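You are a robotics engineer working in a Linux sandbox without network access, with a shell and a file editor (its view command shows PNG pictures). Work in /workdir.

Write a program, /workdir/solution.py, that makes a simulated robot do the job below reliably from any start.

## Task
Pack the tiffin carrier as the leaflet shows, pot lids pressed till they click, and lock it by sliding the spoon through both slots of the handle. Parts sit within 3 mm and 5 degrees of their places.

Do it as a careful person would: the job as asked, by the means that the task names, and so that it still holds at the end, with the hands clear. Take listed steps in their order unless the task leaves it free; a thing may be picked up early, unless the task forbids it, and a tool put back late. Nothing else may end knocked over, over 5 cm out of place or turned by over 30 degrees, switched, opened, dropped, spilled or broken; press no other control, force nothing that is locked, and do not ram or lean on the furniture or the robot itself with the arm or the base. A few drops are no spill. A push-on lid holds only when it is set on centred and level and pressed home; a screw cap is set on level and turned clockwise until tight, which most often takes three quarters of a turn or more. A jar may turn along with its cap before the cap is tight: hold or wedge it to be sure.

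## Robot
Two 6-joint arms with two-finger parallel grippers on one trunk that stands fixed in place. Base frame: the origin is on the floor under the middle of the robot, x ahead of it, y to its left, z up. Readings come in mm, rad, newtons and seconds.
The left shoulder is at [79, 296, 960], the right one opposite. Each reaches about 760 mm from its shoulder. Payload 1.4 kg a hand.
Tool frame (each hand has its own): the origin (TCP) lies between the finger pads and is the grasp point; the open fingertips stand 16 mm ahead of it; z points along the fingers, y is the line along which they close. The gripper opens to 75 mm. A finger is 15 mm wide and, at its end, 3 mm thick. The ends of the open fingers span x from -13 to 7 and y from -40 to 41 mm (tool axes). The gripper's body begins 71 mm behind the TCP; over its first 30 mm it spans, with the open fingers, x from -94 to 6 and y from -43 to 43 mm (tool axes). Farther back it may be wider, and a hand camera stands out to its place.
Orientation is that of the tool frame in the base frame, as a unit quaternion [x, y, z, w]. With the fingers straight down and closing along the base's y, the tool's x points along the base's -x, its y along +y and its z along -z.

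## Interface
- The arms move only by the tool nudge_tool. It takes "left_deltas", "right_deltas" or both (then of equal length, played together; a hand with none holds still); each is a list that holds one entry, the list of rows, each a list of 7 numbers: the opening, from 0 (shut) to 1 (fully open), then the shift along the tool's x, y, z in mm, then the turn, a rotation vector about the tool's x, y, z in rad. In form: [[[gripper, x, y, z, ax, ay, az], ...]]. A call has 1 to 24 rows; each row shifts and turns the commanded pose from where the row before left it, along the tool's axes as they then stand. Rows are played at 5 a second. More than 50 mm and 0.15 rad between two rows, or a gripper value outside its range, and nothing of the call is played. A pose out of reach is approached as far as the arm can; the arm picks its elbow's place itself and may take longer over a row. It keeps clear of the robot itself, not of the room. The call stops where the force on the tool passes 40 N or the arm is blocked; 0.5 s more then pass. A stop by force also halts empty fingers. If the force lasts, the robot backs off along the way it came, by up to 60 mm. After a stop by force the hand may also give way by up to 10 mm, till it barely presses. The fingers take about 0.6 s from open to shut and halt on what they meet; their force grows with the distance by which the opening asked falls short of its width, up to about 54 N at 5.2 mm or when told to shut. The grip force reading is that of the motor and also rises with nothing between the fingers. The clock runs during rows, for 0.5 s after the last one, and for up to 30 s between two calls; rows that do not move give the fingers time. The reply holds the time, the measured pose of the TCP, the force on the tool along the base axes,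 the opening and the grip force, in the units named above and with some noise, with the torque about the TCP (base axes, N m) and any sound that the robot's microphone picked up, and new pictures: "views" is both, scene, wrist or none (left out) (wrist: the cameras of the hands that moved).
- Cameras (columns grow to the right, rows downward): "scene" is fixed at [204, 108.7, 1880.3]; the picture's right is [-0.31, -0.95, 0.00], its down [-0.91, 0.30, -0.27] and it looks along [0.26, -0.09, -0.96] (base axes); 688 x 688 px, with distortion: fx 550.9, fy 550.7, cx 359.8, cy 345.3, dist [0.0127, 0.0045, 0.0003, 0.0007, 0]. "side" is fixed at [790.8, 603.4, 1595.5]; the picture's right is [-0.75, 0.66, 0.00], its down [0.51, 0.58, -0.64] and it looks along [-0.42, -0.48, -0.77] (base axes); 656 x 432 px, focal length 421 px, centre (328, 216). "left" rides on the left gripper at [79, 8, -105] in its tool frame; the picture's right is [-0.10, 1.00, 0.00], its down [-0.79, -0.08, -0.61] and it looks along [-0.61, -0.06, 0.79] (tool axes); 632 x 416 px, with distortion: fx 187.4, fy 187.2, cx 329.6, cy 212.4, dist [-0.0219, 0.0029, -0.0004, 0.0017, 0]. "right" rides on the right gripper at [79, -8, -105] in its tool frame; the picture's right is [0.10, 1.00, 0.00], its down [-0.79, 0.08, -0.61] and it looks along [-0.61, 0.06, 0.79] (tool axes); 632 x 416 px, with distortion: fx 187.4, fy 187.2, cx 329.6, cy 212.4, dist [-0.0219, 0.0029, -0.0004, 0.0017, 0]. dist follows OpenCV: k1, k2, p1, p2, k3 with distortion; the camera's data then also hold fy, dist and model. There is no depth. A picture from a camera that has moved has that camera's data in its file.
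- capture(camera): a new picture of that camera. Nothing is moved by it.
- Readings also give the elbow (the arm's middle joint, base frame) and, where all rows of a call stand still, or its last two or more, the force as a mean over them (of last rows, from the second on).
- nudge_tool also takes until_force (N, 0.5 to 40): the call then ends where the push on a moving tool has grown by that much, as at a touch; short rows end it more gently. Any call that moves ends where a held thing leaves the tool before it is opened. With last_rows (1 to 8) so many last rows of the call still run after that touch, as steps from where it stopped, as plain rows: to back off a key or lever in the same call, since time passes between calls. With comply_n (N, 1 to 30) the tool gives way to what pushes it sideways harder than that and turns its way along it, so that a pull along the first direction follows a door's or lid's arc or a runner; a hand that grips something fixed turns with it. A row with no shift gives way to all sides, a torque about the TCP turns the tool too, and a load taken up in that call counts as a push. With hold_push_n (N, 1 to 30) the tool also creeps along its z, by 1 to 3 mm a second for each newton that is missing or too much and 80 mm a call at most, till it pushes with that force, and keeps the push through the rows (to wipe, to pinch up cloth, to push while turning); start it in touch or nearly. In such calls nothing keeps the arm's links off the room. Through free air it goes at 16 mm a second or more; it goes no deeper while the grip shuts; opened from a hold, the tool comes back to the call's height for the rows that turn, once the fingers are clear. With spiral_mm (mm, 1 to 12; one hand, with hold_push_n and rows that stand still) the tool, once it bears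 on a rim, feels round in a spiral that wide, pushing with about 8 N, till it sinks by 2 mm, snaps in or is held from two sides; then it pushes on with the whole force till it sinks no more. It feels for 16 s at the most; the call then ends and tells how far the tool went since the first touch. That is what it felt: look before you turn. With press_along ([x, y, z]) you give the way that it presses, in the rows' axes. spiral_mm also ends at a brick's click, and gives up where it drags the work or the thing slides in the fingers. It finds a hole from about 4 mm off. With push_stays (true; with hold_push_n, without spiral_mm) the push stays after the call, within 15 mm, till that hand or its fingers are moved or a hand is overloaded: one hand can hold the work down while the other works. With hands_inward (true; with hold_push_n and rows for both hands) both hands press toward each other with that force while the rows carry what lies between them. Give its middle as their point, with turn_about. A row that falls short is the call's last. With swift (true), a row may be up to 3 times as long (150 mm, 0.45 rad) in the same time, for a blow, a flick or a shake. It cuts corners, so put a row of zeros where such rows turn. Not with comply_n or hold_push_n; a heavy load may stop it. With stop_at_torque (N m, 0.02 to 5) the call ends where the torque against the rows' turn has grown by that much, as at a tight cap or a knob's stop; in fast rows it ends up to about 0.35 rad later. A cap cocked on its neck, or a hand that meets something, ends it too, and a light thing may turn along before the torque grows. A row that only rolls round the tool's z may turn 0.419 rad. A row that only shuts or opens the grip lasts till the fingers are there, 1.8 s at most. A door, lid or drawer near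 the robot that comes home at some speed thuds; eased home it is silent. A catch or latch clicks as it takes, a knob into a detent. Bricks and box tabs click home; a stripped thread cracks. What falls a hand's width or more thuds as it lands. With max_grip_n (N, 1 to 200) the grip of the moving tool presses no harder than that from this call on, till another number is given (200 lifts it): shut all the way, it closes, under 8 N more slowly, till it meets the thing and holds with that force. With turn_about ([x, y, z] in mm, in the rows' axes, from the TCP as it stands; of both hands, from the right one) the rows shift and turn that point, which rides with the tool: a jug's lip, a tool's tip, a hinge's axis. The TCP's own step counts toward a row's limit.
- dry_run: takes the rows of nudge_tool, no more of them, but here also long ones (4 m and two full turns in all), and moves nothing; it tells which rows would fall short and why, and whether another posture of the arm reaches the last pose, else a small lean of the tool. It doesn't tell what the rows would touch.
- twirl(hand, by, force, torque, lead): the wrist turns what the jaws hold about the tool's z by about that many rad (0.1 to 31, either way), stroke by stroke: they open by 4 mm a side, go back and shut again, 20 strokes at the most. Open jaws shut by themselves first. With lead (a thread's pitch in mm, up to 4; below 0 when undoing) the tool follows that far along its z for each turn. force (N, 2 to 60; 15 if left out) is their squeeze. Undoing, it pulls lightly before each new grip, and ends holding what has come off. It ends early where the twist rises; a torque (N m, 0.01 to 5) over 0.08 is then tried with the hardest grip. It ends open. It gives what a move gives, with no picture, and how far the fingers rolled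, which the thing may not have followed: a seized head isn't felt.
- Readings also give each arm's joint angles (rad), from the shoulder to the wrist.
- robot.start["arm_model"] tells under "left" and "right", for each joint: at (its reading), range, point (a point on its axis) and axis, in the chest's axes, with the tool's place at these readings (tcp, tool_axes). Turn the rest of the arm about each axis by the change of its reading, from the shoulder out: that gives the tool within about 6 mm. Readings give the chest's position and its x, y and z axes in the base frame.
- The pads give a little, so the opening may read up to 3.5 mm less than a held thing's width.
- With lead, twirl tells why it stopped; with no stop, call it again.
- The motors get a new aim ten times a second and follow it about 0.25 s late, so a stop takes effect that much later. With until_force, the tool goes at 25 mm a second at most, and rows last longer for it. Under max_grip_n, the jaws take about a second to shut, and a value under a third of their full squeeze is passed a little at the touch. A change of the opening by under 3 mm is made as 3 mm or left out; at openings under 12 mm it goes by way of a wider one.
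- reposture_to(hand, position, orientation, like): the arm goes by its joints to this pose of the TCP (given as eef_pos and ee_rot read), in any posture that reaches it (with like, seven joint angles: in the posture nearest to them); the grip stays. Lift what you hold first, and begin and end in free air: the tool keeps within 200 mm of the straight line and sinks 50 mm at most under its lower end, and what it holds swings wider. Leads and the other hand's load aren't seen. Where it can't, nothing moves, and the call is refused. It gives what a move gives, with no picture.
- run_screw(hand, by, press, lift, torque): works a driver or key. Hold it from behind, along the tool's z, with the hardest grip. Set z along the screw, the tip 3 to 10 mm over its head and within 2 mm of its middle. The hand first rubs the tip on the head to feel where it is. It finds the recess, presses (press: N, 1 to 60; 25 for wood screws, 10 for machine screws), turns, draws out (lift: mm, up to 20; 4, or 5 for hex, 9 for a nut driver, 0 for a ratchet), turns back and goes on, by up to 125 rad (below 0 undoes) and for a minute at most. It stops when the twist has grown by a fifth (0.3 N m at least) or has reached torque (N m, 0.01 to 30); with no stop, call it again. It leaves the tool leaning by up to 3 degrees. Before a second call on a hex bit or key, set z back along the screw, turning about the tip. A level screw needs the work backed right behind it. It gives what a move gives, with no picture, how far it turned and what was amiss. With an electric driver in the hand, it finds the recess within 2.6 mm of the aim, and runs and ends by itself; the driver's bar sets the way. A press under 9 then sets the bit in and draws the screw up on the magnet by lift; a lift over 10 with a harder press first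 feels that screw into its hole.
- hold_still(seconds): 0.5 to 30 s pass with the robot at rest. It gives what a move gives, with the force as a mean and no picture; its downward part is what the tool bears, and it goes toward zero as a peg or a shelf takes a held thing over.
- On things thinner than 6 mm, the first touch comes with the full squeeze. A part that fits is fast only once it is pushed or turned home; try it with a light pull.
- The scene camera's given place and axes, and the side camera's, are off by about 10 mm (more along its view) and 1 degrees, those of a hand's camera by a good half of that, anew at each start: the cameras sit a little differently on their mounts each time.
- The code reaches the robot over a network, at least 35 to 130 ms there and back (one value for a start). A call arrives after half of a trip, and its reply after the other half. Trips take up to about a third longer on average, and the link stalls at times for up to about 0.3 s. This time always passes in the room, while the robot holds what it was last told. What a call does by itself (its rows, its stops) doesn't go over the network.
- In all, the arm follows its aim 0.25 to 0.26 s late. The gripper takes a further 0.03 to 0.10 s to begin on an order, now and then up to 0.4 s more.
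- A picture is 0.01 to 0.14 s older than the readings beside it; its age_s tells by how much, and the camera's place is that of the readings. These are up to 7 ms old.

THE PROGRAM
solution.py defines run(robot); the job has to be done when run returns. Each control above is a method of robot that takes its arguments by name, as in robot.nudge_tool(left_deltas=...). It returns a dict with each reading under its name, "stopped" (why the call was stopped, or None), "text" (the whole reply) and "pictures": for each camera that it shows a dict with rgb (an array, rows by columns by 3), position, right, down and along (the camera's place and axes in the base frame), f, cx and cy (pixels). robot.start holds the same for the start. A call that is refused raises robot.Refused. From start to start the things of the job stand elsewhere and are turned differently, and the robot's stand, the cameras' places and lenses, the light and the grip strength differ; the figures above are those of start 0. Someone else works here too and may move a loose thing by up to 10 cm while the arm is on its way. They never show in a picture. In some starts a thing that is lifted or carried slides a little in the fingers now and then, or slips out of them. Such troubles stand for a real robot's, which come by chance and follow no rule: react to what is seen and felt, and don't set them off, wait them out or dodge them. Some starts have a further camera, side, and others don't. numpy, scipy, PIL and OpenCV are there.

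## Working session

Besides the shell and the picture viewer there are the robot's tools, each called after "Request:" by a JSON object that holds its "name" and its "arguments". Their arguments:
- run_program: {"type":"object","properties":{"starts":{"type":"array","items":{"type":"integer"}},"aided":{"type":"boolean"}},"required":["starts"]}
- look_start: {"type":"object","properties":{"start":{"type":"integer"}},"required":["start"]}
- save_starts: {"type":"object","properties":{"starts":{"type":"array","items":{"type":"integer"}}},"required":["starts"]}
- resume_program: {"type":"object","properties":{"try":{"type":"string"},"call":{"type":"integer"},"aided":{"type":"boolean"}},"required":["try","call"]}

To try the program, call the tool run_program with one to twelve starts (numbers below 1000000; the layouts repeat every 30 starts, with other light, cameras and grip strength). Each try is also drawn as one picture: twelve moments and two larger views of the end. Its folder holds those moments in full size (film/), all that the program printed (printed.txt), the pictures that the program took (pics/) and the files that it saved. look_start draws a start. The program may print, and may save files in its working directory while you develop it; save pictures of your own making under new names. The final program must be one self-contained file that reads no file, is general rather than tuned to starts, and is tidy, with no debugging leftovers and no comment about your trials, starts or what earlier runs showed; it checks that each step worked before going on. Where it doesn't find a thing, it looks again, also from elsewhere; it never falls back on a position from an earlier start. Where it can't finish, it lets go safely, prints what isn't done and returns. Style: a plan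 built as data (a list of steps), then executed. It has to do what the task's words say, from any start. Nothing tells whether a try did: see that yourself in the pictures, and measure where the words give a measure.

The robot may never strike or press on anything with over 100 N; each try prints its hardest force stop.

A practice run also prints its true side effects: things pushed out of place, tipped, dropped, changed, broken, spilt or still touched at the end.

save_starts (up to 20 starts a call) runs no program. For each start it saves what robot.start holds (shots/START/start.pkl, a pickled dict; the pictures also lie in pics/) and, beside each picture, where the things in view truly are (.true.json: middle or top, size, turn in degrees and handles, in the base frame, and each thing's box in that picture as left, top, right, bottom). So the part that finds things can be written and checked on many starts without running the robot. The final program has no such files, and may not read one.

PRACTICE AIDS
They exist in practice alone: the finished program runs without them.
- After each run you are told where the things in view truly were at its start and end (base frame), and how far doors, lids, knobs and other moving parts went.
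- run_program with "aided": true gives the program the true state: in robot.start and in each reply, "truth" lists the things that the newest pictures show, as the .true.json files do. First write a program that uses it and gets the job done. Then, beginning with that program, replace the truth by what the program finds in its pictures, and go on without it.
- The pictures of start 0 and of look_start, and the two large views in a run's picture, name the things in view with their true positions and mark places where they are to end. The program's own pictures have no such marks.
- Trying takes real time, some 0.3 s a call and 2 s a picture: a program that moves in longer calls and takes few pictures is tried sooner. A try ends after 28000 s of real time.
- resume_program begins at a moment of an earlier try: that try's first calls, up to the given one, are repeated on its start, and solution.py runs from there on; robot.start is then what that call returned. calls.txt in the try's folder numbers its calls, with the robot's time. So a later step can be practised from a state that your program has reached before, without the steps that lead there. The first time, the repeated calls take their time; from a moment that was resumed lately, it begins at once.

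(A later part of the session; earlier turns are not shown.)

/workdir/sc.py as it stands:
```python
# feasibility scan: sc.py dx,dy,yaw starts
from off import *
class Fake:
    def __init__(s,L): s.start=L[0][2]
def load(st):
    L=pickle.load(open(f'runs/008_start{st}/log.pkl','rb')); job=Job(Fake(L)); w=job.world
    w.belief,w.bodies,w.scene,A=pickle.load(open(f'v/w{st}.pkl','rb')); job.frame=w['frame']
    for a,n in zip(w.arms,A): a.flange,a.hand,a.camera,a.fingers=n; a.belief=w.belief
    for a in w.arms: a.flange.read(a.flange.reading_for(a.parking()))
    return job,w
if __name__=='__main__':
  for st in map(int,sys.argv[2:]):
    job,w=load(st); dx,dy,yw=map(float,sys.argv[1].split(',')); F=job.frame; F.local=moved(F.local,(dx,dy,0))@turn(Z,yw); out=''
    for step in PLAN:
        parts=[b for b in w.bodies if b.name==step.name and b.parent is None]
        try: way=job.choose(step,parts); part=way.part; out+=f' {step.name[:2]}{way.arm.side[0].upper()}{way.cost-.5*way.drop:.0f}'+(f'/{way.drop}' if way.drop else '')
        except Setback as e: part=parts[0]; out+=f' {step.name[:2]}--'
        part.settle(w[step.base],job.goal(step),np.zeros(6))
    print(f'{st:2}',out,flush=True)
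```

```bash
cd /workdir && cat src/s7*.py src/s8*.py
```

```text
# ---------------------------------------------------------------- the arms

class Setback(Exception):
    """A step did not go as planned. `lost` are the things that are not where they were taken to be."""

    def __init__(self, reason, lost=()):
        super().__init__(reason)
        self.lost = list(lost)


class Arm:
    """Moves one hand to true poses, making up for the arm's known errors and for its friction."""

    WIDEST, NEAR = 75.0, 3.5
    PLAY = doubt(0.6, 0.6, 0.15, 0.15)
    MOUNT = np.r_[3.3, 3.3, 8, np.radians([0.37] * 3)]

    def __init__(self, robot, belief, side):
        start = robot.start
        self.robot, self.belief, self.side, self.sign = robot, belief, side, 1 if side == "left" else -1
        self.linkage = Linkage(start["arm_model"][side], np.array(start["chest position"]))
        self.command, self.bias = self.reading_in(start), np.zeros(6)
        self.flange = Flange(belief, self.linkage, self.command)
        self.hand = Node(belief, self.flange, np.eye(4), self.PLAY)
        mount = inverse(self.command) @ Picture(start["pictures"][side]).pose
        self.camera = Node(belief, self.hand, mount, self.MOUNT)
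        self.fingers = Body(belief, "fingers", Shape(), self.hand)
        self.gap, self.opening = start[side + "_finger_gap"], self.WIDEST
        self.force, self.squeeze, self.load, self.sounds, self.passed = np.zeros(3), 0.0, None, [], []

    @property
    def pose(self):
        return self.hand.pose

    def reading_in(self, reply):
        return pose(reply[self.side + "_eef_pos"], Rotation.from_quat(reply[self.side + "_ee_rot"]).as_matrix())

    def read(self, reply):
        reading = self.reading_in(reply)
        distance, angle = apart(self.flange.reading, reading)
        keep = np.exp(-distance / 150 - angle / 30)
        self.hand.local = from_vector(keep * to_vector(self.hand.local))
        self.belief.loosen(self.hand, np.diag(self.PLAY) * np.sqrt(1 - keep ** 2), keep)
        self.flange.read(reading)
        self.gap, self.squeeze = reply[self.side + "_finger_gap"], reply[self.side + "_finger_force"]
        self.force = np.array(reply[self.side + "_wrist_force"], float)
        if reply.get("heard"):
            self.sounds.append(str(reply["heard"]))

    def room(self, targets):
        """How many degrees true poses of the tool leave to the arm's limits."""
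        return self.linkage.room(targets @ inverse(self.flange.offset(self.linkage.error_modes(targets))))

    def aim(self, target):
        """The command that brings the tool to a true pose."""
        reading = self.flange.reading_for(target @ inverse(self.hand.local))
        return moved(reading, self.bias[:3]) @ from_vector(np.r_[0, 0, 0, self.bias[3:]])

    def miss(self, target):
        """What the tool lacks to a true pose: a shift in the world's axes and a turn in its own."""
        return np.r_[target[:3, 3] - self.pose[:3, 3], to_vector(inverse(self.pose) @ target)[3:]]

    def play(self, commands, **options):
        """Runs through commanded poses. A stop by the robot is a setback."""
        for first in range(0, len(commands), 24):
            poses = [self.command, *commands[first:first + 24]]
            rows = [[self.opening / self.WIDEST, *to_vector(inverse(a) @ b).tolist()] for a, b in zip(poses, poses[1:])]
            reply = self.robot.nudge_tool(**{self.side + "_deltas": [rows]}, **options)
            self.command = poses[-1]
            self.read(reply)
            short = [key for key in reply if "out of reach" in key]
            if reply["stopped"] or short:
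                self.command = self.flange.reading
                raise Setback(f"the {self.side} arm was stopped: {reply['stopped'] or short[0]}")

    def slide(self, command):
        self.play(between(self.command, command, 14, 4))

    def go(self, corners):
        """Moves through free air along straight lines, with a rest at each corner."""
        commands, start, step = [], self.pose, 32 if self.load else 45
        for corner in corners:
            for target in between(start, corner, step, step / 5.6):
                previous = commands[-1] if commands else self.command
                commands += list(between(previous, self.aim(target), 49, 8.4))
            commands, start = commands + commands[-1:], corner
        self.passed += corners
        self.play(commands[:-1])
        self.bias += 0.5 * self.miss(corners[-1])

    def error(self, target, way=0 * Z):
        """How far the fingers and their load are from a pose; a miss along the way counts half."""
        points = np.r_[ring(25, 0), carry(self.load.local, self.load.shape.points[::8])] if self.load else ring(25, 0)
        misses = carry(target, points) - carry(self.pose, points)
        return np.sqrt(np.mean(dot(misses, misses) - 0.75 * (misses @ way) ** 2))

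    def is_blocked(self, way):
        return (self.command - self.flange.reading)[:3, 3] @ way > 4 and -self.force @ way > 7

    def creep(self, target, tolerance, leg=50, give=np.inf):
        """Moves straight to a pose and corrects what friction leaves. Tells whether it got there.

        It eases off where the force rises, or where something holds the hand back by more than `give`.
        """
        way = unit(self.miss(target)[:3]) * (np.linalg.norm(self.miss(target)[:3]) > 3)
        points, bias = list(between(self.pose, target, leg, 20)), self.bias.copy()
        self.passed.append(target)
        for k, point in enumerate(points + [target] * 3):
            self.slide(self.aim(point))
            if self.is_blocked(way) or np.linalg.norm((self.bias - bias + self.miss(point))[:3]) > give:
                error, self.bias = self.error(target), bias
                self.slide(self.aim(self.pose))
                return error < self.NEAR
            self.bias += 0.7 * self.miss(point)
            if k >= len(points) - 1 and self.error(target, way) < tolerance:
                return True
        return self.error(target) < self.NEAR

    def press_down(self):
        """Presses straight down, harder each time till something clicks, and eases off. Tells whether it clicked."""
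        def clicked():
            return any(word in sound for sound in self.sounds for word in ("snap", "click"))

        start = self.command
        for force in range(0, 36, 5):
            if clicked() or self.force[2] > 28:
                break
            self.slide(self.linkage.exerting(moved(start, -5 * Z), -force * Z))
        self.slide(start)
        return clicked()

    def open_to(self, gap):
        self.opening = float(min(gap, self.WIDEST))
        self.play([self.command], max_grip_n=200)

    def grip(self, opening, force):
        """Shuts the fingers on a thing, as far as an opening or a force. A call that ends early is made again."""
        self.opening = opening
        try:
            self.play([self.command] * 2, max_grip_n=force)
        except Setback:
            self.play([self.command] * 2)

    def holds(self, width):
        return self.squeeze > 1 and self.gap > 0.5 and abs(self.gap - width + 1) < 4

    def hulls(self):
        """The convex pieces of the gripper that its camera sees."""
        pieces = [cuts[k:k + 2].reshape(-1, 3) for cuts in finger_cuts(self.gap) for k in range(len(cuts) - 1)]
        return [carry(self.pose, corners) for corners in pieces + [PALM, MOTOR]]

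    def viewpoint(self, place, farthest):
        """A pose above all things from which the camera sees a place on the table."""
        way = (place - self.linkage.base)[:2]
        distance = np.clip(np.linalg.norm(way) - 80, 220, farthest)
        heading = np.degrees(np.arctan2(way[1], way[0]))
        return pose((*(self.linkage.base[:2] + distance * unit(way)), TABLE_HEIGHT + 250)) @ pointing(heading, distance / 10 - 20)

    def parking(self):
        return self.viewpoint(self.linkage.base + [80, 200 * self.sign, 0], 220)


# ---------------------------------------------------------------- the table and what stands on it

TABLE_HEIGHT = 759.0
WITHIN_REACH = (200, -660), (780, 660)

# The things, in the order in which they are sought, and how many there are of each.
THINGS = [("leaflet", leaflet_shape(), 1), ("pot lid", pot_lid_shape(), 3), ("spoon", spoon_shape(), 1),
          ("carrier lid", lid_shape(), 1), ("red tin", tin_shape("red"), 1), ("green tin", tin_shape("green"), 1),
          ("yellow tin", tin_shape("yellow"), 1), ("frame", frame_shape(), 1),
          ("pot", pot_shape(), 3), ("white laddoo", laddoo_shape("white"), 2), ("roll", roll_shape(), 3),
          ("orange laddoo", laddoo_shape("orange"), 2), ("handle", handle_shape(), 1), ("divider", divider_shape(), 1)]


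class World:
    """All that the program knows of the things, the hands and the cameras."""

    def __init__(self, robot):
        self.robot, self.belief = robot, Belief()
        self.arms = [Arm(robot, self.belief, side) for side in ("left", "right")]
        self.bodies = [Body(self.belief, name, shape) for name, shape, count in THINGS for _ in range(count)]
        self.scene = Node(self.belief, None, Picture(robot.start["pictures"]["scene"]).pose,
                          np.r_[10, 10, 20, np.radians([1, 1, 1])])

    def __getitem__(self, name):
        return next(body for body in self.bodies if body.name == name)

    def solids(self, without=None):
        return [solid for body in self.bodies if not body.rides_on(without) for solid in body.solids()]

    def fit(self, body):
        """How well the last picture showed a body, with what rides on it, where it is taken to be."""
        riders = [other for other in self.bodies if other.rides_on(body)]
        return sum(other.seen * other.support for other in riders) / max(sum(other.seen for other in riders), 40)

    def take_picture(self, arm=None):
        name = arm.side if arm else "scene"
        picture = Picture(self.robot.capture(camera=name)["pictures"][name])
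        picture.pose = (arm.camera if arm else self.scene).pose
        picture.block_out(arm.hulls() if arm else [])
        return picture

    def sight(self, picture, arm=None):
        """Corrects all estimates by a picture of an arm's camera, or of the scene camera."""
        if arm is None:
            return Sighting(self.belief, picture, self.scene, self.bodies).run([self.bodies])
        arm.fingers.own_shape = gripper_shape(arm.gap, arm.sign)
        standing = [body for body in self.bodies if body is not arm.load]
        return Sighting(self.belief, picture, arm.camera, self.bodies, arm.fingers).run([[arm.fingers], standing])

    def look(self, arm):
        picture = self.take_picture(arm)
        self.sight(picture, arm)
        return picture

    def locate(self, sought, pictures):
        """Puts things where the pictures show them best on the table, clear of all the others."""
        search = Search(pictures, *WITHIN_REACH, TABLE_HEIGHT)
        known = [body for body in self.bodies if body not in sought and body.parent is None]

        def is_free(places):
            solids = [solid for other in self.bodies if any(map(other.rides_on, known)) for solid in other.solids()]
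            raised = places + 10 * Z
            free = np.any([p.shows(raised) & ~hidden_by(solids, p.pose[:3, 3], raised) for p in pictures], axis=0)
            for other in known:
                local = carry(inverse(other.pose), places)
                free &= np.hypot(local[:, 0], local[:, 1]) > other.shape.radius + body.shape.radius
                free &= (local[:, 0] < 100) | (other.name != "leaflet")
            return free

        for body in sorted(sought, key=self.bodies.index):
            frame = search.best(body.shape, is_free)
            if frame is None:
                raise Setback(f"the {body.name} is nowhere to be seen", sought)
            body.settle(None, frame, doubt(4, 0.3, 0.3, 4) if tilt_of(frame) < 1 else doubt(4, 4, 6, 0))
            known.append(body)

    def tell_tins_apart(self, tins, pictures):
        """The tins differ in the colour of their bands."""
        solids = self.solids()

        def votes(colour, tin):
            spots = carry(tin.pose, TIN_BAND)
            return sum(picture.likeness(colour, picture.project(spots))
                       @ (picture.shows(spots) & ~hidden_by(solids, picture.pose[:3, 3], spots)) for picture in pictures)

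        order = max(permutations(tins), key=lambda order: sum(votes(a.name.split()[0], b) for a, b in zip(tins, order)))
        for tin, frame in zip(tins, [tin.pose for tin in order]):
            tin.local = frame

    def find_heading(self, body, pictures):
        """Turns a nearly round body to where its lugs, rings or straps show best."""
        def fit(frame, picture):
            eye = carry(inverse(frame), picture.pose[:3, 3])
            points, spans = body.shape.outline(eye)
            shown = picture.shows(carry(frame, points)) & ~hidden_by(body.shape.solids, eye, points)
            pixels, ahead = (picture.project(carry(frame, p[shown])) for p in (points, points + spans))
            tangents = ahead - pixels
            return picture.edge_score(pixels, tangents[:, ::-1] * [1, -1], 1) @ np.minimum(np.linalg.norm(tangents, axis=1), 4)

        turns = headings(3, 360 / len(body.shape.turns))
        best = max(turns, key=lambda way: sum(fit(body.pose @ way, picture) for picture in pictures))
        if abs(yaw_of(best)) > 4:
            body.settle(body.parent, body.pose @ best, doubt(2, 0.3, 0.3, 2))
        return abs(yaw_of(best))

    def glance(self, arm, place, farthest):
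        """A parked hand goes out to look at a place, and comes back."""
        arm.go([arm.viewpoint(place, farthest)])
        picture = self.look(arm)
        arm.go([arm.parking()])
        return picture

    def survey(self, sought):
        """With the arms parked, finds things in the scene's picture and has the hands' cameras bear that out."""
        pictures, doubtful = [self.take_picture()], sought
        laden = {body.parent for body in self.bodies}
        for farthest in (300, 470, 400, 470, 350) if sought else ():
            for body in laden.intersection(doubtful):
                body.loosen(doubt(15 if farthest == 300 else 45, 0.3, 0.3, 10))
            self.locate([body for body in doubtful if body not in laden], pictures)
            self.sight(pictures[0])
            for arm in self.arms:
                own = [body.pose[:3, 3] for body in doubtful if arm.sign * body.pose[1, 3] >= 0]
                if own:
                    pictures.append(self.glance(arm, np.mean(own, 0) if farthest == 300 else own[0], farthest))
                    doubtful = [body for body in doubtful if not body.shows_well()]
            if not doubtful:
                break
        for body in laden.intersection(doubtful):
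            if self.fit(body) < 0.22:
                raise Setback(f"the {body.name} is nowhere to be seen", sought)
        self.tell_tins_apart([body for body in sought if body.name.endswith("tin")], pictures)
        for body in sought:
            if body.name.endswith(("tin", "frame")) and body not in laden:
                self.find_heading(body, pictures)


# ---------------------------------------------------------------- planning

AMPLE = 30.0


def clearance(arm, tools, gap, solids, load=None):
    """For a stack of the tool's poses, how far the arm and its load stay from solids and from the table."""
    own = gripper_balls(gap) if load is None else np.r_[gripper_balls(gap), load]
    wrist = arm.linkage.balls(tools)
    points = np.concatenate([carry(tools, own[:, :3]), wrist[..., :3]], 1).reshape(-1, 3).astype(np.float32)
    radii = np.tile(np.r_[own[:, 3], wrist[0, :, 3]], len(tools)).astype(np.float32)
    x, y, z = np.ascontiguousarray(points.T)
    least = np.minimum(2 * (z - radii - TABLE_HEIGHT) + 2, AMPLE)
    lowest = (z - radii).min()
    for solid in solids:
        centre, half = solid.bounds
        if centre[2] + half[2] + AMPLE < lowest:
            continue
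        near = np.flatnonzero(np.abs(y - np.float32(centre[1])) - radii < half[1] + AMPLE)
        for column, k in (z, 2), (x, 0):
            near = near[np.abs(column[near] - centre[k]) - radii[near] < half[k] + AMPLE]
        if len(near):
            least[near] = np.minimum(least[near], solid.distance(points[near]) - radii[near])
    return least.reshape(len(tools), -1).min(1)


def drawn_back(tools, distance):
    """The tool, moved up as steeply as it can while its pads slide along what lies between them."""
    across = tools[..., :3, 1]
    return moved(tools, distance * unit(Z - across * across[..., 2:]))


def strain(arm, paths, gap, solids, wanted, reserve=0.0):
    """How near each path, a row of the tool's poses, comes to the arm's limits, to obstacles and to a level view."""
    flat = paths.reshape((-1,) + paths.shape[-3:])
    room = np.full(len(flat), -1.0)
    likely = np.flatnonzero(arm.linkage.room(flat[:, 0]) > -25)
    room[likely] = arm.room(flat[likely]).min(1) - reserve
    cost, reached = np.full(len(flat), np.inf), np.flatnonzero(room > 1.5)
    if len(reached):
        clear = clearance(arm, flat[reached].reshape(-1, 4, 4), gap, solids).reshape(len(reached), -1).min(1)
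        slope = flat[reached, 0, 2, :3] @ unit(arm.camera.local[:3, 3])
        cost[reached] = 10 * np.exp(-room[reached] / 4) + 10 * np.exp(-np.maximum(clear, -4) / wanted) + 4 * np.exp(-10 * slope)
    return cost.reshape(paths.shape[:-3])


def waypoints(arm, goal, count):
    """Poses through which a way may lead, and which of them the hand has passed before.

    The others lie beside each end, on arcs about the shoulder, and at random between the ends.
    """
    start, shoulder = arm.pose, pose(arm.linkage.base)
    random, nodes = np.random.default_rng(count), [start, goal]
    for frame in arm.passed[:-40:-1]:
        if all(sum(apart(frame, node)) > 8 for node in nodes):
            nodes.append(frame)
    known = len(nodes)
    sweep = np.diff([np.degrees(np.arctan2(*(end - shoulder)[1::-1, 3])) for end in (start, goal)])[0]
    for (end, sign), part in product(((start, 1), (goal, -1)), (1 / 3, 2 / 3, 1)):
        nodes.append(shoulder @ turn(Z, sign * part * sweep) @ inverse(shoulder) @ end)
    for end in start, goal:
        backward = unit(-end[:3, 2] * [1, 1, 0] + 0.3 * end[:3, 0] * [1, 1, 0])
        nodes += [moved(end, way * far + Z * up)
                  for way, far in ((X, 0), *product((-X, backward), (50, 110, 180))) for up in (0, 40, 100)][1:]
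    for end in [start, goal] * count:
        place = start[:3, 3] + random.random() * (goal - start)[:3, 3] + random.uniform((-180, -60, 0), (20, 60, 130))
        axes = turn(Z, random.uniform(-100, 100)) @ end if arm.load else pointing(*random.uniform((-60, 10), (60, 40)))
        nodes.append(pose(place, axes[:3, :3]))
        step = random.random() * random.uniform((-170, -80, -10, -50), (20, 80, 90, 50))
        nodes.append(pose(end[:3, 3] + step[:3], (turn(Z, step[3]) @ end)[:3, :3]))
    return np.array(nodes), np.arange(len(nodes)) < known


def cheapest_legs(costs):
    """The cost and the legs of the cheapest path from node 0 to node 1."""
    total, previous = dijkstra(costs, indices=0, return_predecessors=True)
    legs = [(previous[1], 1)]
    while legs[0][0] > 0:
        legs.insert(0, (previous[legs[0][0]], legs[0][0]))
    return total[1], legs


def route(arm, goal, solids):
    """The corners of a clear way to a goal, each with the least clearance on the way to it. A load stays level.

    Legs are checked only as the cheapest path comes to use them; those that pass where one was blocked are tried later.
    """
    load = arm.load and np.concatenate([solid.placed(arm.load.local).balls() for solid in arm.load.shape.solids])
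    for count in 25, 60, 100:
        nodes, known = waypoints(arm, goal, count)
        clear = clearance(arm, nodes, arm.gap, solids, load)
        least = min(4, clear[0] - 1, clear[1] - 1)
        room = arm.room(nodes)
        nodes, tightest = nodes[known | (clear > least + 3) & (room > 3)], min(0.5, room[0] - 0.5)
        spans = nodes[None, :, :3, 3] - nodes[:, None, :3, 3]
        cosine = (np.einsum("aij,bij->ab", nodes[:, :3, :3], nodes[:, :3, :3]) - 1) / 2
        costs = np.linalg.norm(spans, axis=-1) + 60 * np.arccos(np.clip(cosine, -1, 1)) + 50
        suspect, margins, best, lowest = np.zeros_like(costs), np.full_like(costs, np.nan), None, np.inf
        for turn_number in range(8 * count):
            total, legs = cheapest_legs(costs + suspect * np.isnan(margins))
            if total >= 0.97 * lowest or best and turn_number > 80:
                break
            for a, b in [leg for leg in legs[::-1] if np.isnan(margins[leg])]:
                steps = between(nodes[a], nodes[b], 12, 4)
                room = arm.room(steps)
                clear = clearance(arm, steps, arm.gap, solids, load) if room.min() > tightest else room - 99
                margins[a, b] = clear.min()
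                costs[a, b] += (150 * np.exp(-clear / 5) + 0.4 * (AMPLE - clear)).sum() if clear.min() > least else np.inf
                if clear.min() < 12:
                    spot = steps[clear.argmin(), :3, 3] - nodes[:, None, :3, 3]
                    along = np.clip(dot(spot, spans) / (dot(spans, spans) + 1), 0, 1)
                    suspect += 40 * (np.linalg.norm(along[..., None] * spans - spot, axis=-1) < 35)
                if clear.min() <= least:
                    break
            if sum(costs[leg] for leg in legs) < lowest:
                best, lowest = [(nodes[b], margins[a, b]) for a, b in legs], sum(costs[leg] for leg in legs)
        if best:
            return best
    raise Setback(f"the {arm.side} arm finds no clear way")
```

```bash
cd /workdir && cat hooks.py mk.py sc3.py build.sh
```

```text
# ================= DEV HOOKS =================
import pickle, time, base64, zlib, traceback, os
np.set_printoptions(precision=1, suppress=True, linewidth=200)
_print = print
class G: T = {}; robot = None; calls = 0; looks = 0; f = None; t0 = time.time(); last = None; limit = 9999; fails = 0
def log(*a, loud=False):
    _print(*a, file=G.f, flush=True)
    if loud: _print(*a)
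class Proxy:
    start = property(lambda s: G.robot.start)
    def __getattr__(s, name):
        if name.startswith('__'): raise AttributeError(name)
        def call(**k):
            if G.calls > G.limit: raise Abort('too many calls')
            t = time.time(); r = getattr(G.robot, name)(**k); u = G.T.setdefault(name[:3], [0, 0]); G.dt = time.time() - t; u[0] += 1; u[1] += round(time.time() - t, 1); G.calls += 1; G.last = r
            if name == 'capture': G.data = r['pictures'][k['camera']]
            return r
        return call
import sys, types
_m = sys.modules.get('core') if __name__ == 'core' else types.ModuleType('core')
for _k, _v in list(globals().items()):
    if isinstance(_v, type) and _v.__module__ == __name__: _v.__module__ = 'core'; setattr(_m, _k, _v)
sys.modules['core'] = _m
Body.__getstate__ = lambda b: {**b.__dict__, 'own_shape': b.own_shape if b.name == 'fingers' else None}
def _set(b, d):
    b.__dict__.update(d); b.own_shape = {n: s for n, s, _ in THINGS}.get(b.name, d.get('own_shape', d.get('shape')))
def _sets(s, d): s.__dict__.update({'scale': np.ones(3), 'gripped': s, **d})
Shape.__setstate__ = _sets
Body.__setstate__ = _set
def six(T): v = to_vector(T); return np.r_[v[:3], np.degrees(v[3:])]
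def wrap(cls, name, after=None, before=None):
    f = getattr(cls, name)
    def g(*a, **k):
        if before: before(*a, **k)
        try: r = f(*a, **k)
        except Setback as e:
            if after and name in ('play',): after('STOP ' + str(e), *a, **k)
            raise
        if after: after(r, *a, **k)
        return r
    setattr(cls, name, g)
BASEKEYS = ('stopped', 'text', 'time_s', 'pictures', 'chest')
TN = {'pot': 'chutney pot', 'roll': 'pitha roll', 'divider': 'cross divider', 'white laddoo': 'white coconut laddoo', 'handle': 'carrier handle', 'spoon': 'locking spoon'}
def true_of(b, truth=None):
    c = [t for t in truth or G.last.get('truth', ()) if t['name'] == TN.get(b.name, b.name)]
    if not c: return ''
    t = min(c, key=lambda t: np.linalg.norm(t['centre'] - b.pose[:3, 3])); return 'T[%d %d %d y%d t%d]' % (*t['centre'], t['yaw'], t['tilt'])
def v(a, n=1): return '[' + ' '.join(f'{x:.{n}f}' for x in a) + ']'
def a_play(r, arm, commands, **k):
    c = commands[-1]; rd = arm.flange.reading; L = G.last
    extra = {a: b for a, b in L.items() if not a.startswith(BASEKEYS + ('left_', 'right_', 'truth')) and 'allow' not in a}
    log(f'   c{G.calls} {arm.side[0]}{len(commands)} t{L["time_s"]:.1f} r{G.dt:.1f}', v(arm.pose[:3, 3]), 'lag', v(c[:3, 3] - rd[:3, 3]), '%.1f' % apart(c, rd)[1], 'F', v(arm.force, 0), f'g{arm.gap}/{L[arm.side + "_finger_force"]:.0f}', true_of(arm.load) if arm.load else '', r or '', extra or '', k or '')
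    if r: log(L['text'][:1500])
wrap(Arm, 'play', a_play)
def a_creep(r, arm, target, *a, **k): m = arm.miss(target); log('   creep ->', v(m[:3]), v(np.degrees(m[3:])), '' if r else 'SHORT')
wrap(Arm, 'creep', a_creep)
def b_sight(w, picture, arm=None):
    G.before = {b: b.local.copy() for b in w.bodies}; G.hb = arm.pose if arm else None; G.looks += 1
    if DUMP:
        rob = w.robot; pickle.dump((zlib.compress(pickle.dumps((w, arm))), G.data, G.last.get('truth')), open(f'L{G.looks:03d}.pkl', 'wb'))
def a_sight(r, w, picture, arm=None):
    txt = ''
    for b in w.bodies:
        d = six(inverse(G.before[b]) @ b.local)
        if b in G.focus or (b.seen > 100 and b.support < .25): txt += f' | {b.name} {b.seen:.0f} s{b.support:.2f} c{-1 if b.colour is None else b.colour:.1f} d{v(d)}'
    log(f'  LOOK {G.looks} c{G.calls}', arm.side[0] + ' hand%s fg%.2f' % (v(six(inverse(G.hb) @ arm.pose)), arm.fingers.support) if arm else 'scene', txt)
    if DUMP: pickle.dump((picture.pose, [(b.name, b.pose, b.seen, b.support) for b in w.bodies], arm and (arm.pose, arm.gap, arm.sign)), open(f'P{G.looks:03d}.pkl', 'wb'))
G.focus = ()
wrap(World, 'sight', a_sight, b_sight)
wrap(Job, 'watch', None, lambda job, arm, *b, **k: setattr(G, 'focus', b))
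wrap(World, 'locate', None, lambda w, s, p: log(' locate', [b.name for b in s] if len(s) < 9 else 'all', len(p)))
def describe(T):
    z = T[:3, 2]; y = T[:3, 1]; h = np.degrees(np.arctan2(-y[0], y[1])); zz = inverse(turn(Z, h))[:3, :3] @ z
    return 'h%.0f p%.0f r%.0f' % (h, np.degrees(np.arcsin(zz[0])), np.degrees(np.arcsin(y[2])))
G.quiet = False
def a_choose(way, job, step, *a, **k):
    if G.quiet: return
    log(f' WAY {step.name} {way.arm.side} cost {way.cost:.1f} drop {way.drop} from', way.part.pose[:3, 3], 'pick', describe(way.origin @ way.grip), 'put', describe(job.goal(step) @ way.put_turn @ way.grip), 'grip', way.grip[:3, 3])
wrap(Job, 'choose', a_choose)
def a_reh(r, job, place, limit): log(' REHEARSE', v(six(place)), '%.1f' % r, 'cpu %.0f' % time.process_time())
_reh = Job.rehearse
def rehearse(job, step, place, limit=np.inf):
    G.quiet = True; r = _reh(job, step, place, limit); G.quiet = False; a_reh(r, job, place, limit); return r
Job.rehearse = rehearse
wrap(Job, 'misfit', lambda r, job, part, step: log('  MISFIT', part.name, v(r), v(six(inverse(job.goal(step)) @ part.pose))))
def print(*a, **k):
    if 'file' not in k: _print('!!', *a, file=G.f, flush=True)
    _print(*a, **k)
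def tpose(t): return pose(t['centre']) @ turn(Z, t['yaw'])
def report(job, step):
    F = job.frame.pose; txt = ''
    log('  FRAME', v(six(F)), *[f'| {b.name} {v(six(inverse(F) @ b.pose))} {true_of(b)}' for b in job.packed][-2:])
    truth = (G.last or {}).get('truth') or ()
    if step.action != 'pack' or not job.packed or not truth: return
    b = job.packed[-1]; ref = [t for t in truth if t['name'] == ('red tin' if step.name.startswith('pot') or step.name == 'green tin' else 'green tin')]
    mine = [t for t in truth if t['name'] == TN.get(b.name, b.name)]
    if mine and ref:
        t = min(mine, key=lambda t: np.linalg.norm(t['centre'] - b.pose[:3, 3])); R = pose(ref[0]['centre']) @ turn(Z, (ref[0]['yaw'] + 180) % 180 - 90)
        log('  TRUE', b.name, v(carry(inverse(R), t['centre'])), 'yaw %.0f tilt %.0f' % ((t['yaw'] - yaw_of(R)) % 180 - 90, t['tilt']), 'basetilt', ref[0]['tilt'], 'est', v(six(inverse(job.goal(step)) @ b.pose)), 'goal', v(step.place[:3, 3]))
class Abort(Exception): pass
Job.ATTEMPTS = 4
def run(robot):
    G.robot = robot; G.f = open('log.txt', 'w'); first = 0
    key = round(robot.start['left_eef_pos'][0] + robot.start['right_eef_pos'][1], 1); steps = SUBSETS.get(key, SUBSETS[None])
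    log('BEGIN', time.time(), key, steps)
    try:
        if STATE: job, first, G.calls, G.looks = pickle.loads(zlib.decompress(base64.b64decode(STATE)))
        else: job = Job(Proxy())
        G.limit = G.calls + 150 + 27 * len([k for k in steps if k >= first])
        for k in [k for k in steps if k >= first]:
            open(f'S{k:02d}.bin', 'wb').write(zlib.compress(pickle.dumps((job, k, G.calls, G.looks))))
            log(f'STEP {k} {PLAN[k].name} call {G.calls} real {time.time() - G.t0:.0f} cpu {time.process_time():.0f}', {a: (b[0], round(b[1])) for a, b in G.T.items()})
            ok = job.do(PLAN[k]); report(job, PLAN[k])
            if not ok:
                log('FAILED', k, PLAN[k].name, loud=True); G.fails += 1; job.finish()
                if G.fails > 2 or any(a.load for a in job.world.arms) or PLAN[k].name.endswith('tin'): break
                job.packed += job.candidates(PLAN[k])[:1]
        open(f'S{k + 1:02d}.bin', 'wb').write(zlib.compress(pickle.dumps((job, k + 1, G.calls, G.looks))))
        job.finish(); log('DONE call', G.calls, loud=True)
    except Exception:
        log(traceback.format_exc()[-1500:]); print(traceback.format_exc().splitlines()[-1])
    log('END', G.calls, round(time.time() - G.t0), round(time.process_time()), G.T, (G.last or {}).get('time_s'), time.time())
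_loc = World.locate
def _locked(w, s, p):
    import fcntl
    try: f = open('/tmp/loc%d' % (os.getpid() % 3), 'w'); fcntl.flock(f, fcntl.LOCK_EX)
    except OSError: f = None
    try: return _loc(w, s, p)
    finally: f and f.close()
World.locate = _locked
# mk.py SPEC [run step]: builds the dev solution.py. SPEC like "0-22" or "0-22;5:0,1,9,15-22" (per start subsets); with run and step it holds the state saved before that step
import sys,base64,subprocess,re,os,pickle
subprocess.run(['./build.sh']); state=''; S={}
for part in sys.argv[1].split(';'):
    who,_,ks=part.rpartition(':'); ks=[k for r in ks.split(',') for k in range(int(r.split('-')[0]),int(r.split('-')[-1])+1)]
    for n in who.split(',') if who else [None]:
        if n is not None: s=pickle.load(open(f'shots/{n}/start.pkl','rb')); n=round(float(s['left_eef_pos'][0]+s['right_eef_pos'][1]),1)
        S[n]=ks
if len(sys.argv)>3:
    import glob; d=glob.glob(f'runs/{sys.argv[2]}*')[0]; k=int(sys.argv[3]); state=base64.b64encode(open(f'{d}/S{k:02d}.bin','rb').read()).decode()
    print(d,[l for l in open(d+'/log.txt') if l.startswith((f'STEP {k} ','DONE'))])
extra=open('extra.py').read() if os.environ.get('X') else ''
open('solution.py','w').write(open('core.py').read()+open('hooks.py').read()+extra+f'\nSUBSETS={S}\nDUMP={os.environ.get("DUMP",1)}\nSTATE="{state}"\n')
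# offline: rehearsal and dry plan with routes on saved worlds
from sc import *
import time
G.f=sys.stdout; print=core._print
def detail(job,step,way):
    H=HANDLING[step.name]; a=way.arm; T=way.origin@way.grip; P=moved(job.goal(step)@way.put_turn@way.grip,way.drop*Z); w=job.world
    c=lambda T,g,wo:clearance(a,T[None],g,w.solids(wo))[0]
    return f'{step.name[:7]} {a.side[0]} c{way.cost:.0f} d{way.drop} {describe(T)} r{a.room(T[None])[0]:.0f} c{c(T,H.width+H.spare,None):.0f} > {describe(P)} r{a.room(P[None])[0]:.0f} c{c(P,H.width+H.release,way.part):.1f}'
def jump(arm,T): arm.flange.read(arm.flange.reading_for(T))
def trav(w,arm,T):
    try: r=route(arm,T,w.solids(arm.load)); s=str([round(float(c)) for _,c in r])
    except Setback as e: s='NOWAY'
    jump(arm,T); return s
def move(job,step,whim):
    w=job.world; job.way=way=job.choose(step); arm,part=way.arm,way.part; H=HANDLING[step.name]; txt=detail(job,step,way)
    for a in w.arms:
        if a is not arm: txt+=' park'*(trav(w,a,a.parking())=='NOWAY')
    part.local=job.homes[part]=way.origin; T=part.pose@way.grip; r1=trav(w,arm,drawn_back(T,55)); jump(arm,T); part.settle(arm.hand,part.pose,np.zeros(6)); arm.load=part; arm.gap=H.width; jump(arm,moved(T,H.lift*Z))
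    r2=trav(w,arm,job.holding_at(way,step,step.entry[0])); P=job.holding_at(way,step,(0,0,0))
    part.settle(step.base and w[step.base],job.goal(step)@way.put_turn,np.zeros(6)); arm.load=None; arm.gap=H.width+H.release; jump(arm,drawn_back(P,30))
    if VERB or way.cost-.5*way.drop>14 or 'NOWAY' in r1+r2 or 'park' in txt or step.base is None: print('  ',txt,r1,r2)
Job.move=move; VERB=os.environ.get('V')
if __name__=="__main__":
  for st in map(int,sys.argv[1:]):
    job,w=load(st); job.frame_home=job.frame.pose; job.homes={}; print('START',st,v(job.frame.pose[:2,3],0))
    for step in PLAN:
        try: getattr(job,step.action)(step,0)
        except Setback as e: print('  ',e); p=job.candidates(step)[0]; p.settle(w[step.base],job.goal(step),np.zeros(6)); job.packed.append(p)
#!/bin/bash
# core.py = the final program; with an argument, solution.py = core + dev hooks
cd /workdir
cat src/s[0-9]*.py | python3 -c "import sys; print(sys.stdin.read().rstrip())" > core.py
if [ "$1" = final ]; then cp core.py solution.py; elif [ -n "$1" ]; then cat core.py "$@" > solution.py; fi
```

```bash
cd /workdir && export OMP_NUM_THREADS=1 && ./build.sh && (V=1 timeout 500 python3 sc3.py 1 0 > /tmp/a.txt 2>&1 & V=1 timeout 500 python3 sc3.py 3 13 > /tmp/b.txt 2>&1; wait); cut -c1-150 /tmp/a.txt /tmp/b.txt
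```

```text
START 1 [569 -35]
 REHEARSE [569.0 -34.8 759.1 0.0 0.2 -1.3] 267.0 cpu 9
 REHEARSE [534.0 -34.8 759.1 0.0 0.2 -17.3] 29.9 cpu 21
 REHEARSE [534.0 -48.8 759.1 0.0 0.2 -17.3] 11.6 cpu 33
 REHEARSE [534.0 -20.7 759.1 0.0 0.2 -17.3] 22.9 cpu 36
 REHEARSE [535.4 -58.3 759.1 0.0 0.2 -17.3] 13.6 cpu 43
 REHEARSE [535.4 -11.2 759.1 0.0 0.2 -17.3] 13.3 cpu 44
 REHEARSE [543.8 -67.1 759.1 0.0 0.2 -17.3] 32.2 cpu 48
 REHEARSE [555.0 -73.3 759.1 0.0 0.2 -17.3] 41.8 cpu 48
 REHEARSE [555.0 3.8 759.1 0.0 0.2 -17.3] 70.4 cpu 51
   frame r c2 d0 h-1 p40 r0 r26 c11 > h-17 p40 r-0 r40 c30.0 [30] [21]
   red tin l c10 d0 h29 p50 r0 r53 c7 > h13 p50 r0 r36 c4.6 [30] [13]
 REHEARSE [446.3 -33.6 759.1 0.0 0.0 -0.7] 18.2 cpu 64
 REHEARSE [459.8 311.3 758.9 0.0 0.0 0.0] 11.2 cpu 76
   handle l c2 d0 h-91 p-0 r45 r40 c6 > h-90 p0 r45 r35 c26.6 [9, 30] [28, 30, 15]
   pot r c11 d0 h5 p10 r-0 r53 c6 > h63 p10 r0 r11 c1.5 [30] [26, 30, 3]
   pot r c8 d0 h55 p35 r-0 r48 c6 > h58 p35 r0 r38 c1.3 [1, 10, 28] [30, 5]
   pot r c3 d0 h30 p35 r-0 r49 c6 > h-7 p35 r0 r29 c7.1 [8, 23] [30, 7]
   pot lid r c9 d0 h5 p10 r-0 r52 c6 > h63 p10 r0 r10 c1.7 [7, 30, 30] [30, 24, 3]
   pot lid r c10 d0 h45 p35 r-0 r44 c6 > h58 p35 r0 r38 c0.8 [4, 7, 15, 30] [17, 13, 4]
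   pot lid r c4 d0 h45 p30 r-0 r56 c6 > h-7 p30 r0 r19 c4.3 [6, 24, 30] [28, 28, 5]
   green t l c9 d0 h-70 p50 r0 r29 c8 > h-87 p50 r-0 r30 c23.5 [30] [30, 25]
   divider r c13 d0 h45 p50 r0 r42 c10 > h28 p50 r0 r57 c0.8 [30] [30, 8, 17, 2]
   orange  r c9 d17 h-10 p40 r-5 r71 c6 > h63 p40 r-5 r36 c2.0 [2, 30, 30] [30, 14, 10]
   orange  r c14 d20 h10 p40 r-10 r43 c6 > h-27 p40 r-10 r23 c1.2 [15, 30, 30] [30, 30, 5]
   white l r c7 d20 h-10 p40 r-0 r67 c6 > h-17 p40 r-0 r25 c3.8 [10, 17, 28] [12, 16]
   white l r c6 d17 h-10 p35 r0 r23 c6 > h-17 p35 r-0 r38 c2.7 [15, 12, 30] [22, 12]
   yellow  r c1 d0 h79 p30 r-0 r36 c9 > h63 p30 r0 r32 c26.2 [18, 30] [18]
   roll r c9 d8 h-91 p40 r-10 r31 c5 > h73 p40 r-10 r26 c4.0 [17, 25] [28, 20]
   roll r c6 d8 h-91 p40 r-0 r38 c6 > h73 p40 r0 r24 c6.0 [14, 30, 30] [30, 26]
   roll r c9 d8 h-91 p40 r10 r41 c5 > h73 p40 r10 r22 c4.0 [16, 16] [15, 20]
   carrier l c9 d0 h-55 p45 r0 r36 c3 > h-37 p45 r-0 r14 c21.2 [8] [15, 26, 8]
   handle l c2 d0 h-90 p0 r60 r33 c6 > h-107 p0 r60 r35 c30.0 [23, 30] [30, 19]
   spoon r c2 d0 h89 p30 r-0 r45 c7 > h73 p30 r0 r24 c15.0 [30] [10]
START 0 [523 108]
 REHEARSE [522.7 108.1 759.1 0.1 0.2 0.9] 108.2 cpu 107
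 REHEARSE [487.7 108.1 759.1 0.1 0.2 -15.1] 30.5 cpu 126
 REHEARSE [487.7 94.1 759.1 0.1 0.2 -15.1] 22.6 cpu 149
 REHEARSE [487.7 122.2 759.1 0.1 0.2 -15.1] 29.8 cpu 163
 REHEARSE [489.2 84.6 759.1 0.1 0.2 -15.1] 18.2 cpu 184
 REHEARSE [489.2 131.7 759.1 0.1 0.2 -15.1] 24.7 cpu 197
 REHEARSE [497.5 75.8 759.1 0.1 0.2 -15.1] 18.2 cpu 217
 REHEARSE [508.7 69.6 759.1 0.1 0.2 -15.1] 18.7 cpu 232
 REHEARSE [508.7 146.7 759.1 0.1 0.2 -15.1] 27.2 cpu 246
   frame l c1 d0 h1 p30 r0 r31 c11 > h-15 p30 r0 r36 c30.0 [30] [18]
   red tin l c3 d0 h50 p40 r-0 r38 c9 > h35 p40 r0 r41 c5.0 [9, 30] [12]
 REHEARSE [399.1 106.9 759.0 0.0 0.0 0.7] 24.5 cpu 270
 REHEARSE [404.4 451.2 759.0 0.0 0.0 0.0] 18.2 cpu 291
   handle l c2 d0 h-89 p10 r-0 r41 c6 > h90 p10 r0 r42 c30.0 [13, 13] [16, 26, 14]
   pot l c4 d0 h45 p5 r0 r26 c6 > h60 p5 r0 r21 c4.5 [11, 30] [9, 30, 5]
   pot r c8 d0 h65 p35 r-0 r47 c6 > h60 p35 r0 r21 c1.3 [30] [25, 5]
   pot l c3 d0 h-55 p30 r0 r42 c6 > h-15 p30 r0 r43 c8.7 [30, 30] [15, 15]
   pot lid l c9 d0 h-160 p5 r0 r2 c6 > h60 p5 r0 r21 c4.3 [5, 14, 6] [8, 30, 29, 30, 5]
   pot lid r c10 d0 h70 p35 r-0 r44 c6 > h60 p35 r0 r21 c0.8 [30] [30, 4]
   pot lid l c4 d0 h-50 p30 r0 r22 c6 > h-25 p30 r0 r44 c4.3 [30, 30, 30] [30, 23, 23, 7]
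   carrier l c5 d0 h-71 p12 r11 r41 c3 > h40 p30 r0 r53 c27.9 [7, 28, 30] [27]
   green t l c1 d0 h-70 p30 r0 r25 c9 > h-85 p30 r-0 r48 c10.9 [27, 25] [30, 24]
   divider r c12 d0 h46 p50 r0 r56 c10 > h30 p50 r0 r38 c0.8 [30] [30, 26, 23, 2]
   orange  r c9 d17 h20 p40 r-5 r64 c6 > h65 p40 r-5 r21 c2.1 [2, 16, 30] [30, 15, 10]
   orange  r c20 d23 h0 p50 r-10 r57 c6 > h-15 p50 r-10 r14 c2.4 [7, 25] [30, 7]
   white l r c11 d20 h30 p45 r-0 r52 c6 > h-5 p45 r0 r14 c2.3 [9, 30] [10, 20, 7]
   white l r c11 d20 h-0 p35 r-0 r56 c6 > h85 p35 r0 r20 c1.4 [11, 19, 30] [29, 19, 11]
   yellow  l c1 d0 h-59 p20 r0 r29 c9 > h-75 p20 r-0 r33 c14.4 [30] [20]
   roll r c10 d8 h91 p40 r-10 r16 c5 > h75 p40 r-10 r18 c4.0 [30] [25, 20]
   roll r c8 d8 h91 p40 r-0 r16 c6 > h75 p40 r0 r17 c6.0 [12, 17] [30, 27]
   roll r c11 d8 h90 p40 r10 r16 c5 > h75 p40 r10 r16 c4.0 [18, 24] [30, 20]
   carrier l c6 d0 h-0 p30 r0 r65 c3 > h-25 p30 r0 r37 c28.5 [30] [30, 27, 8]
   handle l c2 d0 h90 p0 r-30 r58 c6 > h75 p0 r-30 r23 c30.0 [23, 28] [30, 19]
   spoon r c2 d0 h91 p30 r-0 r52 c7 > h75 p30 r0 r27 c15.0 [30, 30] [30, 28]
START 3 [606 59]
 REHEARSE [606.4 59.0 759.2 0.2 -0.1 1.1] 421.9 cpu 6
 REHEARSE [571.4 59.0 759.2 0.2 -0.0 -14.9] 64.8 cpu 14
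 REHEARSE [571.4 45.0 759.2 0.2 -0.0 -14.9] 53.9 cpu 22
 REHEARSE [571.4 73.1 759.2 0.2 -0.0 -14.9] 55.8 cpu 28
 REHEARSE [572.8 35.5 759.2 0.2 -0.0 -14.9] 48.5 cpu 36
 REHEARSE [572.8 82.5 759.2 0.2 -0.0 -14.9] 65.5 cpu 41
 REHEARSE [581.2 26.7 759.2 0.2 -0.0 -14.9] 51.8 cpu 48
 REHEARSE [592.4 20.5 759.2 0.2 -0.0 -14.9] 50.1 cpu 54
 REHEARSE [592.4 97.6 759.2 0.2 -0.0 -14.9] 52.7 cpu 57
   frame l c4 d0 h1 p40 r0 r19 c11 > h-15 p40 r0 r24 c30.0 [30] [18]
   red tin l c6 d0 h41 p50 r0 r58 c8 > h25 p50 r0 r37 c6.9 [5, 30] [12]
 REHEARSE [482.5 57.2 759.1 0.0 0.0 0.8] 190.4 cpu 66
 REHEARSE [487.1 402.0 759.0 0.0 0.0 0.0] 48.5 cpu 73
   handle l c2 d0 h-89 p-0 r30 r58 c6 > h-90 p0 r30 r19 c30.0 [17, 30] [22, 30, 14]
   pot l c10 d4 h-40 p40 r-0 r51 c6 > h-70 p40 r0 r33 c1.4 [20, 30] [26, 5]
   pot r c9 d0 h-45 p40 r0 r42 c6 > h50 p40 r0 r27 c1.2 [30] [24, 5]
   pot l c3 d0 h-50 p40 r0 r25 c6 > h-15 p40 r0 r26 c11.4 [30, 30] [30, 12]
   pot lid l c14 d0 h-40 p35 r-0 r18 c6 > h-85 p35 r0 r13 c0.3 [16, 30, 25] [24, 30, 3]
   pot lid r c11 d0 h-0 p35 r-0 r67 c6 > h60 p35 r0 r14 c0.8 [30, 30] [11, 4]
   pot lid r c7 d0 h65 p40 r-0 r38 c6 > h-5 p40 r0 r10 c4.3 [8, 11] [18, 6]
   carrier l c5 d0 h-51 p20 r19 r36 c3 > h-0 p30 r0 r41 c25.7 [30] [24]
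   green t l c2 d0 h-59 p40 r0 r19 c9 > h-75 p40 r0 r40 c16.4 [19] [30, 26]
   divider r c15 d0 h46 p50 r0 r40 c10 > h30 p50 r0 r33 c0.8 [30] [29, 23, 23, 2]
   orange  r c11 d17 h20 p40 r-5 r68 c6 > h65 p40 r-5 r13 c2.1 [2, 13, 30] [30, 15, 10]
   orange  r c19 d23 h0 p45 r-10 r46 c6 > h-15 p45 r-10 r12 c2.6 [9, 30, 26] [30, 17, 7]
   white l r c13 d20 h-20 p45 r-0 r63 c6 > h-5 p45 r0 r13 c2.3 [9, 20] [30, 28, 7]
   white l r c10 d20 h0 p40 r-0 r36 c6 > h-15 p40 r0 r14 c2.8 [11, 19, 30] [30, 12]
   yellow  l c2 d0 h-39 p40 r0 r36 c9 > h-55 p40 r0 r36 c19.0 [30, 30] [20]
   roll r c17 d8 h-89 p45 r-10 r23 c5 > h75 p45 r-10 r12 c3.4 [30] [17, 20]
   roll r c10 d8 h-89 p40 r-10 r25 c5 > h75 p40 r-10 r19 c4.2 [14, 30, 30] [30, 28]
   roll r c17 d12 h-89 p40 r-0 r26 c6 > h75 p40 r-0 r14 c1.6 [16, 16] [30, 20]
   carrier l c6 d0 h-5 p40 r0 r62 c3 > h-30 p40 r0 r24 c25.1 [30] [28, 25, 8]
   handle l c2 d0 h90 p0 r-45 r47 c6 > h75 p0 r-45 r20 c30.0 [26, 30] [30, 19]
   spoon r c3 d0 h91 p35 r-0 r45 c7 > h75 p35 r-0 r18 c17.4 [30, 30] [30, 28]
START 13 [582 -93]
 REHEARSE [582.1 -92.5 759.1 -0.1 -0.0 -0.1] 254.8 cpu 93
 REHEARSE [547.1 -92.5 759.1 -0.1 -0.0 -16.1] 43.0 cpu 105
 REHEARSE [547.1 -106.5 759.1 -0.1 -0.0 -16.1] 29.3 cpu 119
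 REHEARSE [547.1 -78.5 759.1 -0.1 -0.0 -16.1] 8.8 cpu 132
 REHEARSE [548.5 -116.0 759.1 -0.1 -0.0 -16.1] 25.1 cpu 133
 REHEARSE [548.5 -69.0 759.1 -0.1 -0.0 -16.1] 10.7 cpu 140
 REHEARSE [556.8 -124.8 759.1 -0.1 -0.0 -16.1] 29.9 cpu 145
 REHEARSE [568.0 -131.1 759.1 -0.1 -0.0 -16.1] 38.0 cpu 149
 REHEARSE [568.0 -54.0 759.1 -0.1 -0.0 -16.1] 70.4 cpu 151
   frame r c2 d0 h-0 p40 r-0 r33 c11 > h-16 p40 r-0 r44 c30.0 [30] [22]
   red tin l c10 d0 h31 p50 r0 r46 c7 > h14 p50 r-0 r31 c4.6 [30] [13]
 REHEARSE [457.5 -93.8 759.2 -0.0 0.0 0.6] 35.4 cpu 165
 REHEARSE [463.4 250.6 758.9 0.0 0.0 0.0] 8.0 cpu 177
   handle l c2 d0 h-89 p10 r45 r41 c6 > h-90 p10 r45 r38 c30.0 [8, 30] [30, 30, 14]
   pot r c9 d0 h-5 p10 r-0 r53 c6 > h64 p10 r-0 r15 c1.5 [30] [19, 30, 3]
   pot r c8 d0 h40 p35 r-0 r53 c6 > h59 p35 r-0 r41 c1.3 [1, 8, 26] [30, 5]
   pot r c3 d0 h-65 p35 r0 r48 c6 > h-11 p35 r-0 r31 c8.1 [6, 30] [30, 8]
   pot lid r c8 d0 h-5 p10 r0 r51 c6 > h64 p10 r-0 r14 c1.7 [11, 21, 28] [30, 24, 3]
   pot lid r c10 d0 h25 p35 r-0 r52 c6 > h59 p35 r-0 r41 c0.8 [2, 8, 27] [30, 4]
   pot lid r c4 d0 h50 p30 r-0 r53 c6 > h-6 p30 r-0 r24 c4.3 [8, 17, 30] [24, 6]
   carrier l c5 d0 h-32 p27 r21 r27 c3 > h-0 p35 r0 r31 c14.3 [6] [27]
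   green t l c7 d0 h-70 p50 r0 r29 c8 > h-86 p50 r0 r31 c23.3 [28, 30] [28, 24]
   divider r c13 d0 h46 p50 r-0 r40 c10 > h29 p50 r-0 r61 c0.8 [30] [30, 10, 17, 2]
   orange  r c9 d17 h-10 p40 r-5 r69 c6 > h64 p40 r-5 r39 c2.0 [4, 25, 30] [30, 14, 10]
   orange  r c14 d20 h10 p40 r-10 r38 c6 > h-26 p40 r-10 r29 c1.2 [11, 17, 30] [23, 27, 4]
   white l r c7 d20 h-20 p35 r-0 r48 c6 > h-16 p35 r-0 r21 c4.3 [14, 18, 30] [13, 16]
   white l r c7 d17 h-20 p35 r-0 r15 c6 > h-16 p35 r-0 r44 c2.7 [15, 11, 30] [26, 12]
   yellow  r c1 d0 h81 p30 r-0 r55 c9 > h64 p30 r-0 r35 c26.2 [19, 30] [13]
   roll r c8 d8 h-89 p35 r-10 r40 c5 > h74 p35 r-10 r22 c4.3 [17, 30] [27, 20]
   roll r c6 d8 h-90 p40 r-0 r39 c6 > h74 p40 r-0 r25 c6.0 [19, 18] [30, 27]
   roll r c9 d8 h-89 p40 r10 r41 c5 > h74 p40 r10 r23 c4.0 [16, 18] [30, 30, 19]
   carrier r c8 d0 h35 p45 r0 r15 c3 > h64 p45 r-0 r35 c13.7 [6, 29, 5] [6, 16, 8]
   handle l c3 d0 h-90 p0 r60 r28 c6 > h-106 p0 r60 r30 c30.0 [30, 30] [30, 19]
   spoon r c2 d0 h90 p25 r-0 r38 c7 > h74 p25 r-0 r19 c12.3 [30] [30, 24]
```

```bash
cd /workdir && python3 mk.py "0-22" && df -h /workdir | tail -1 && du -sh runs
```

```text
/dev/vda        252G   10G   72G  13% /
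8.3G	runs
```

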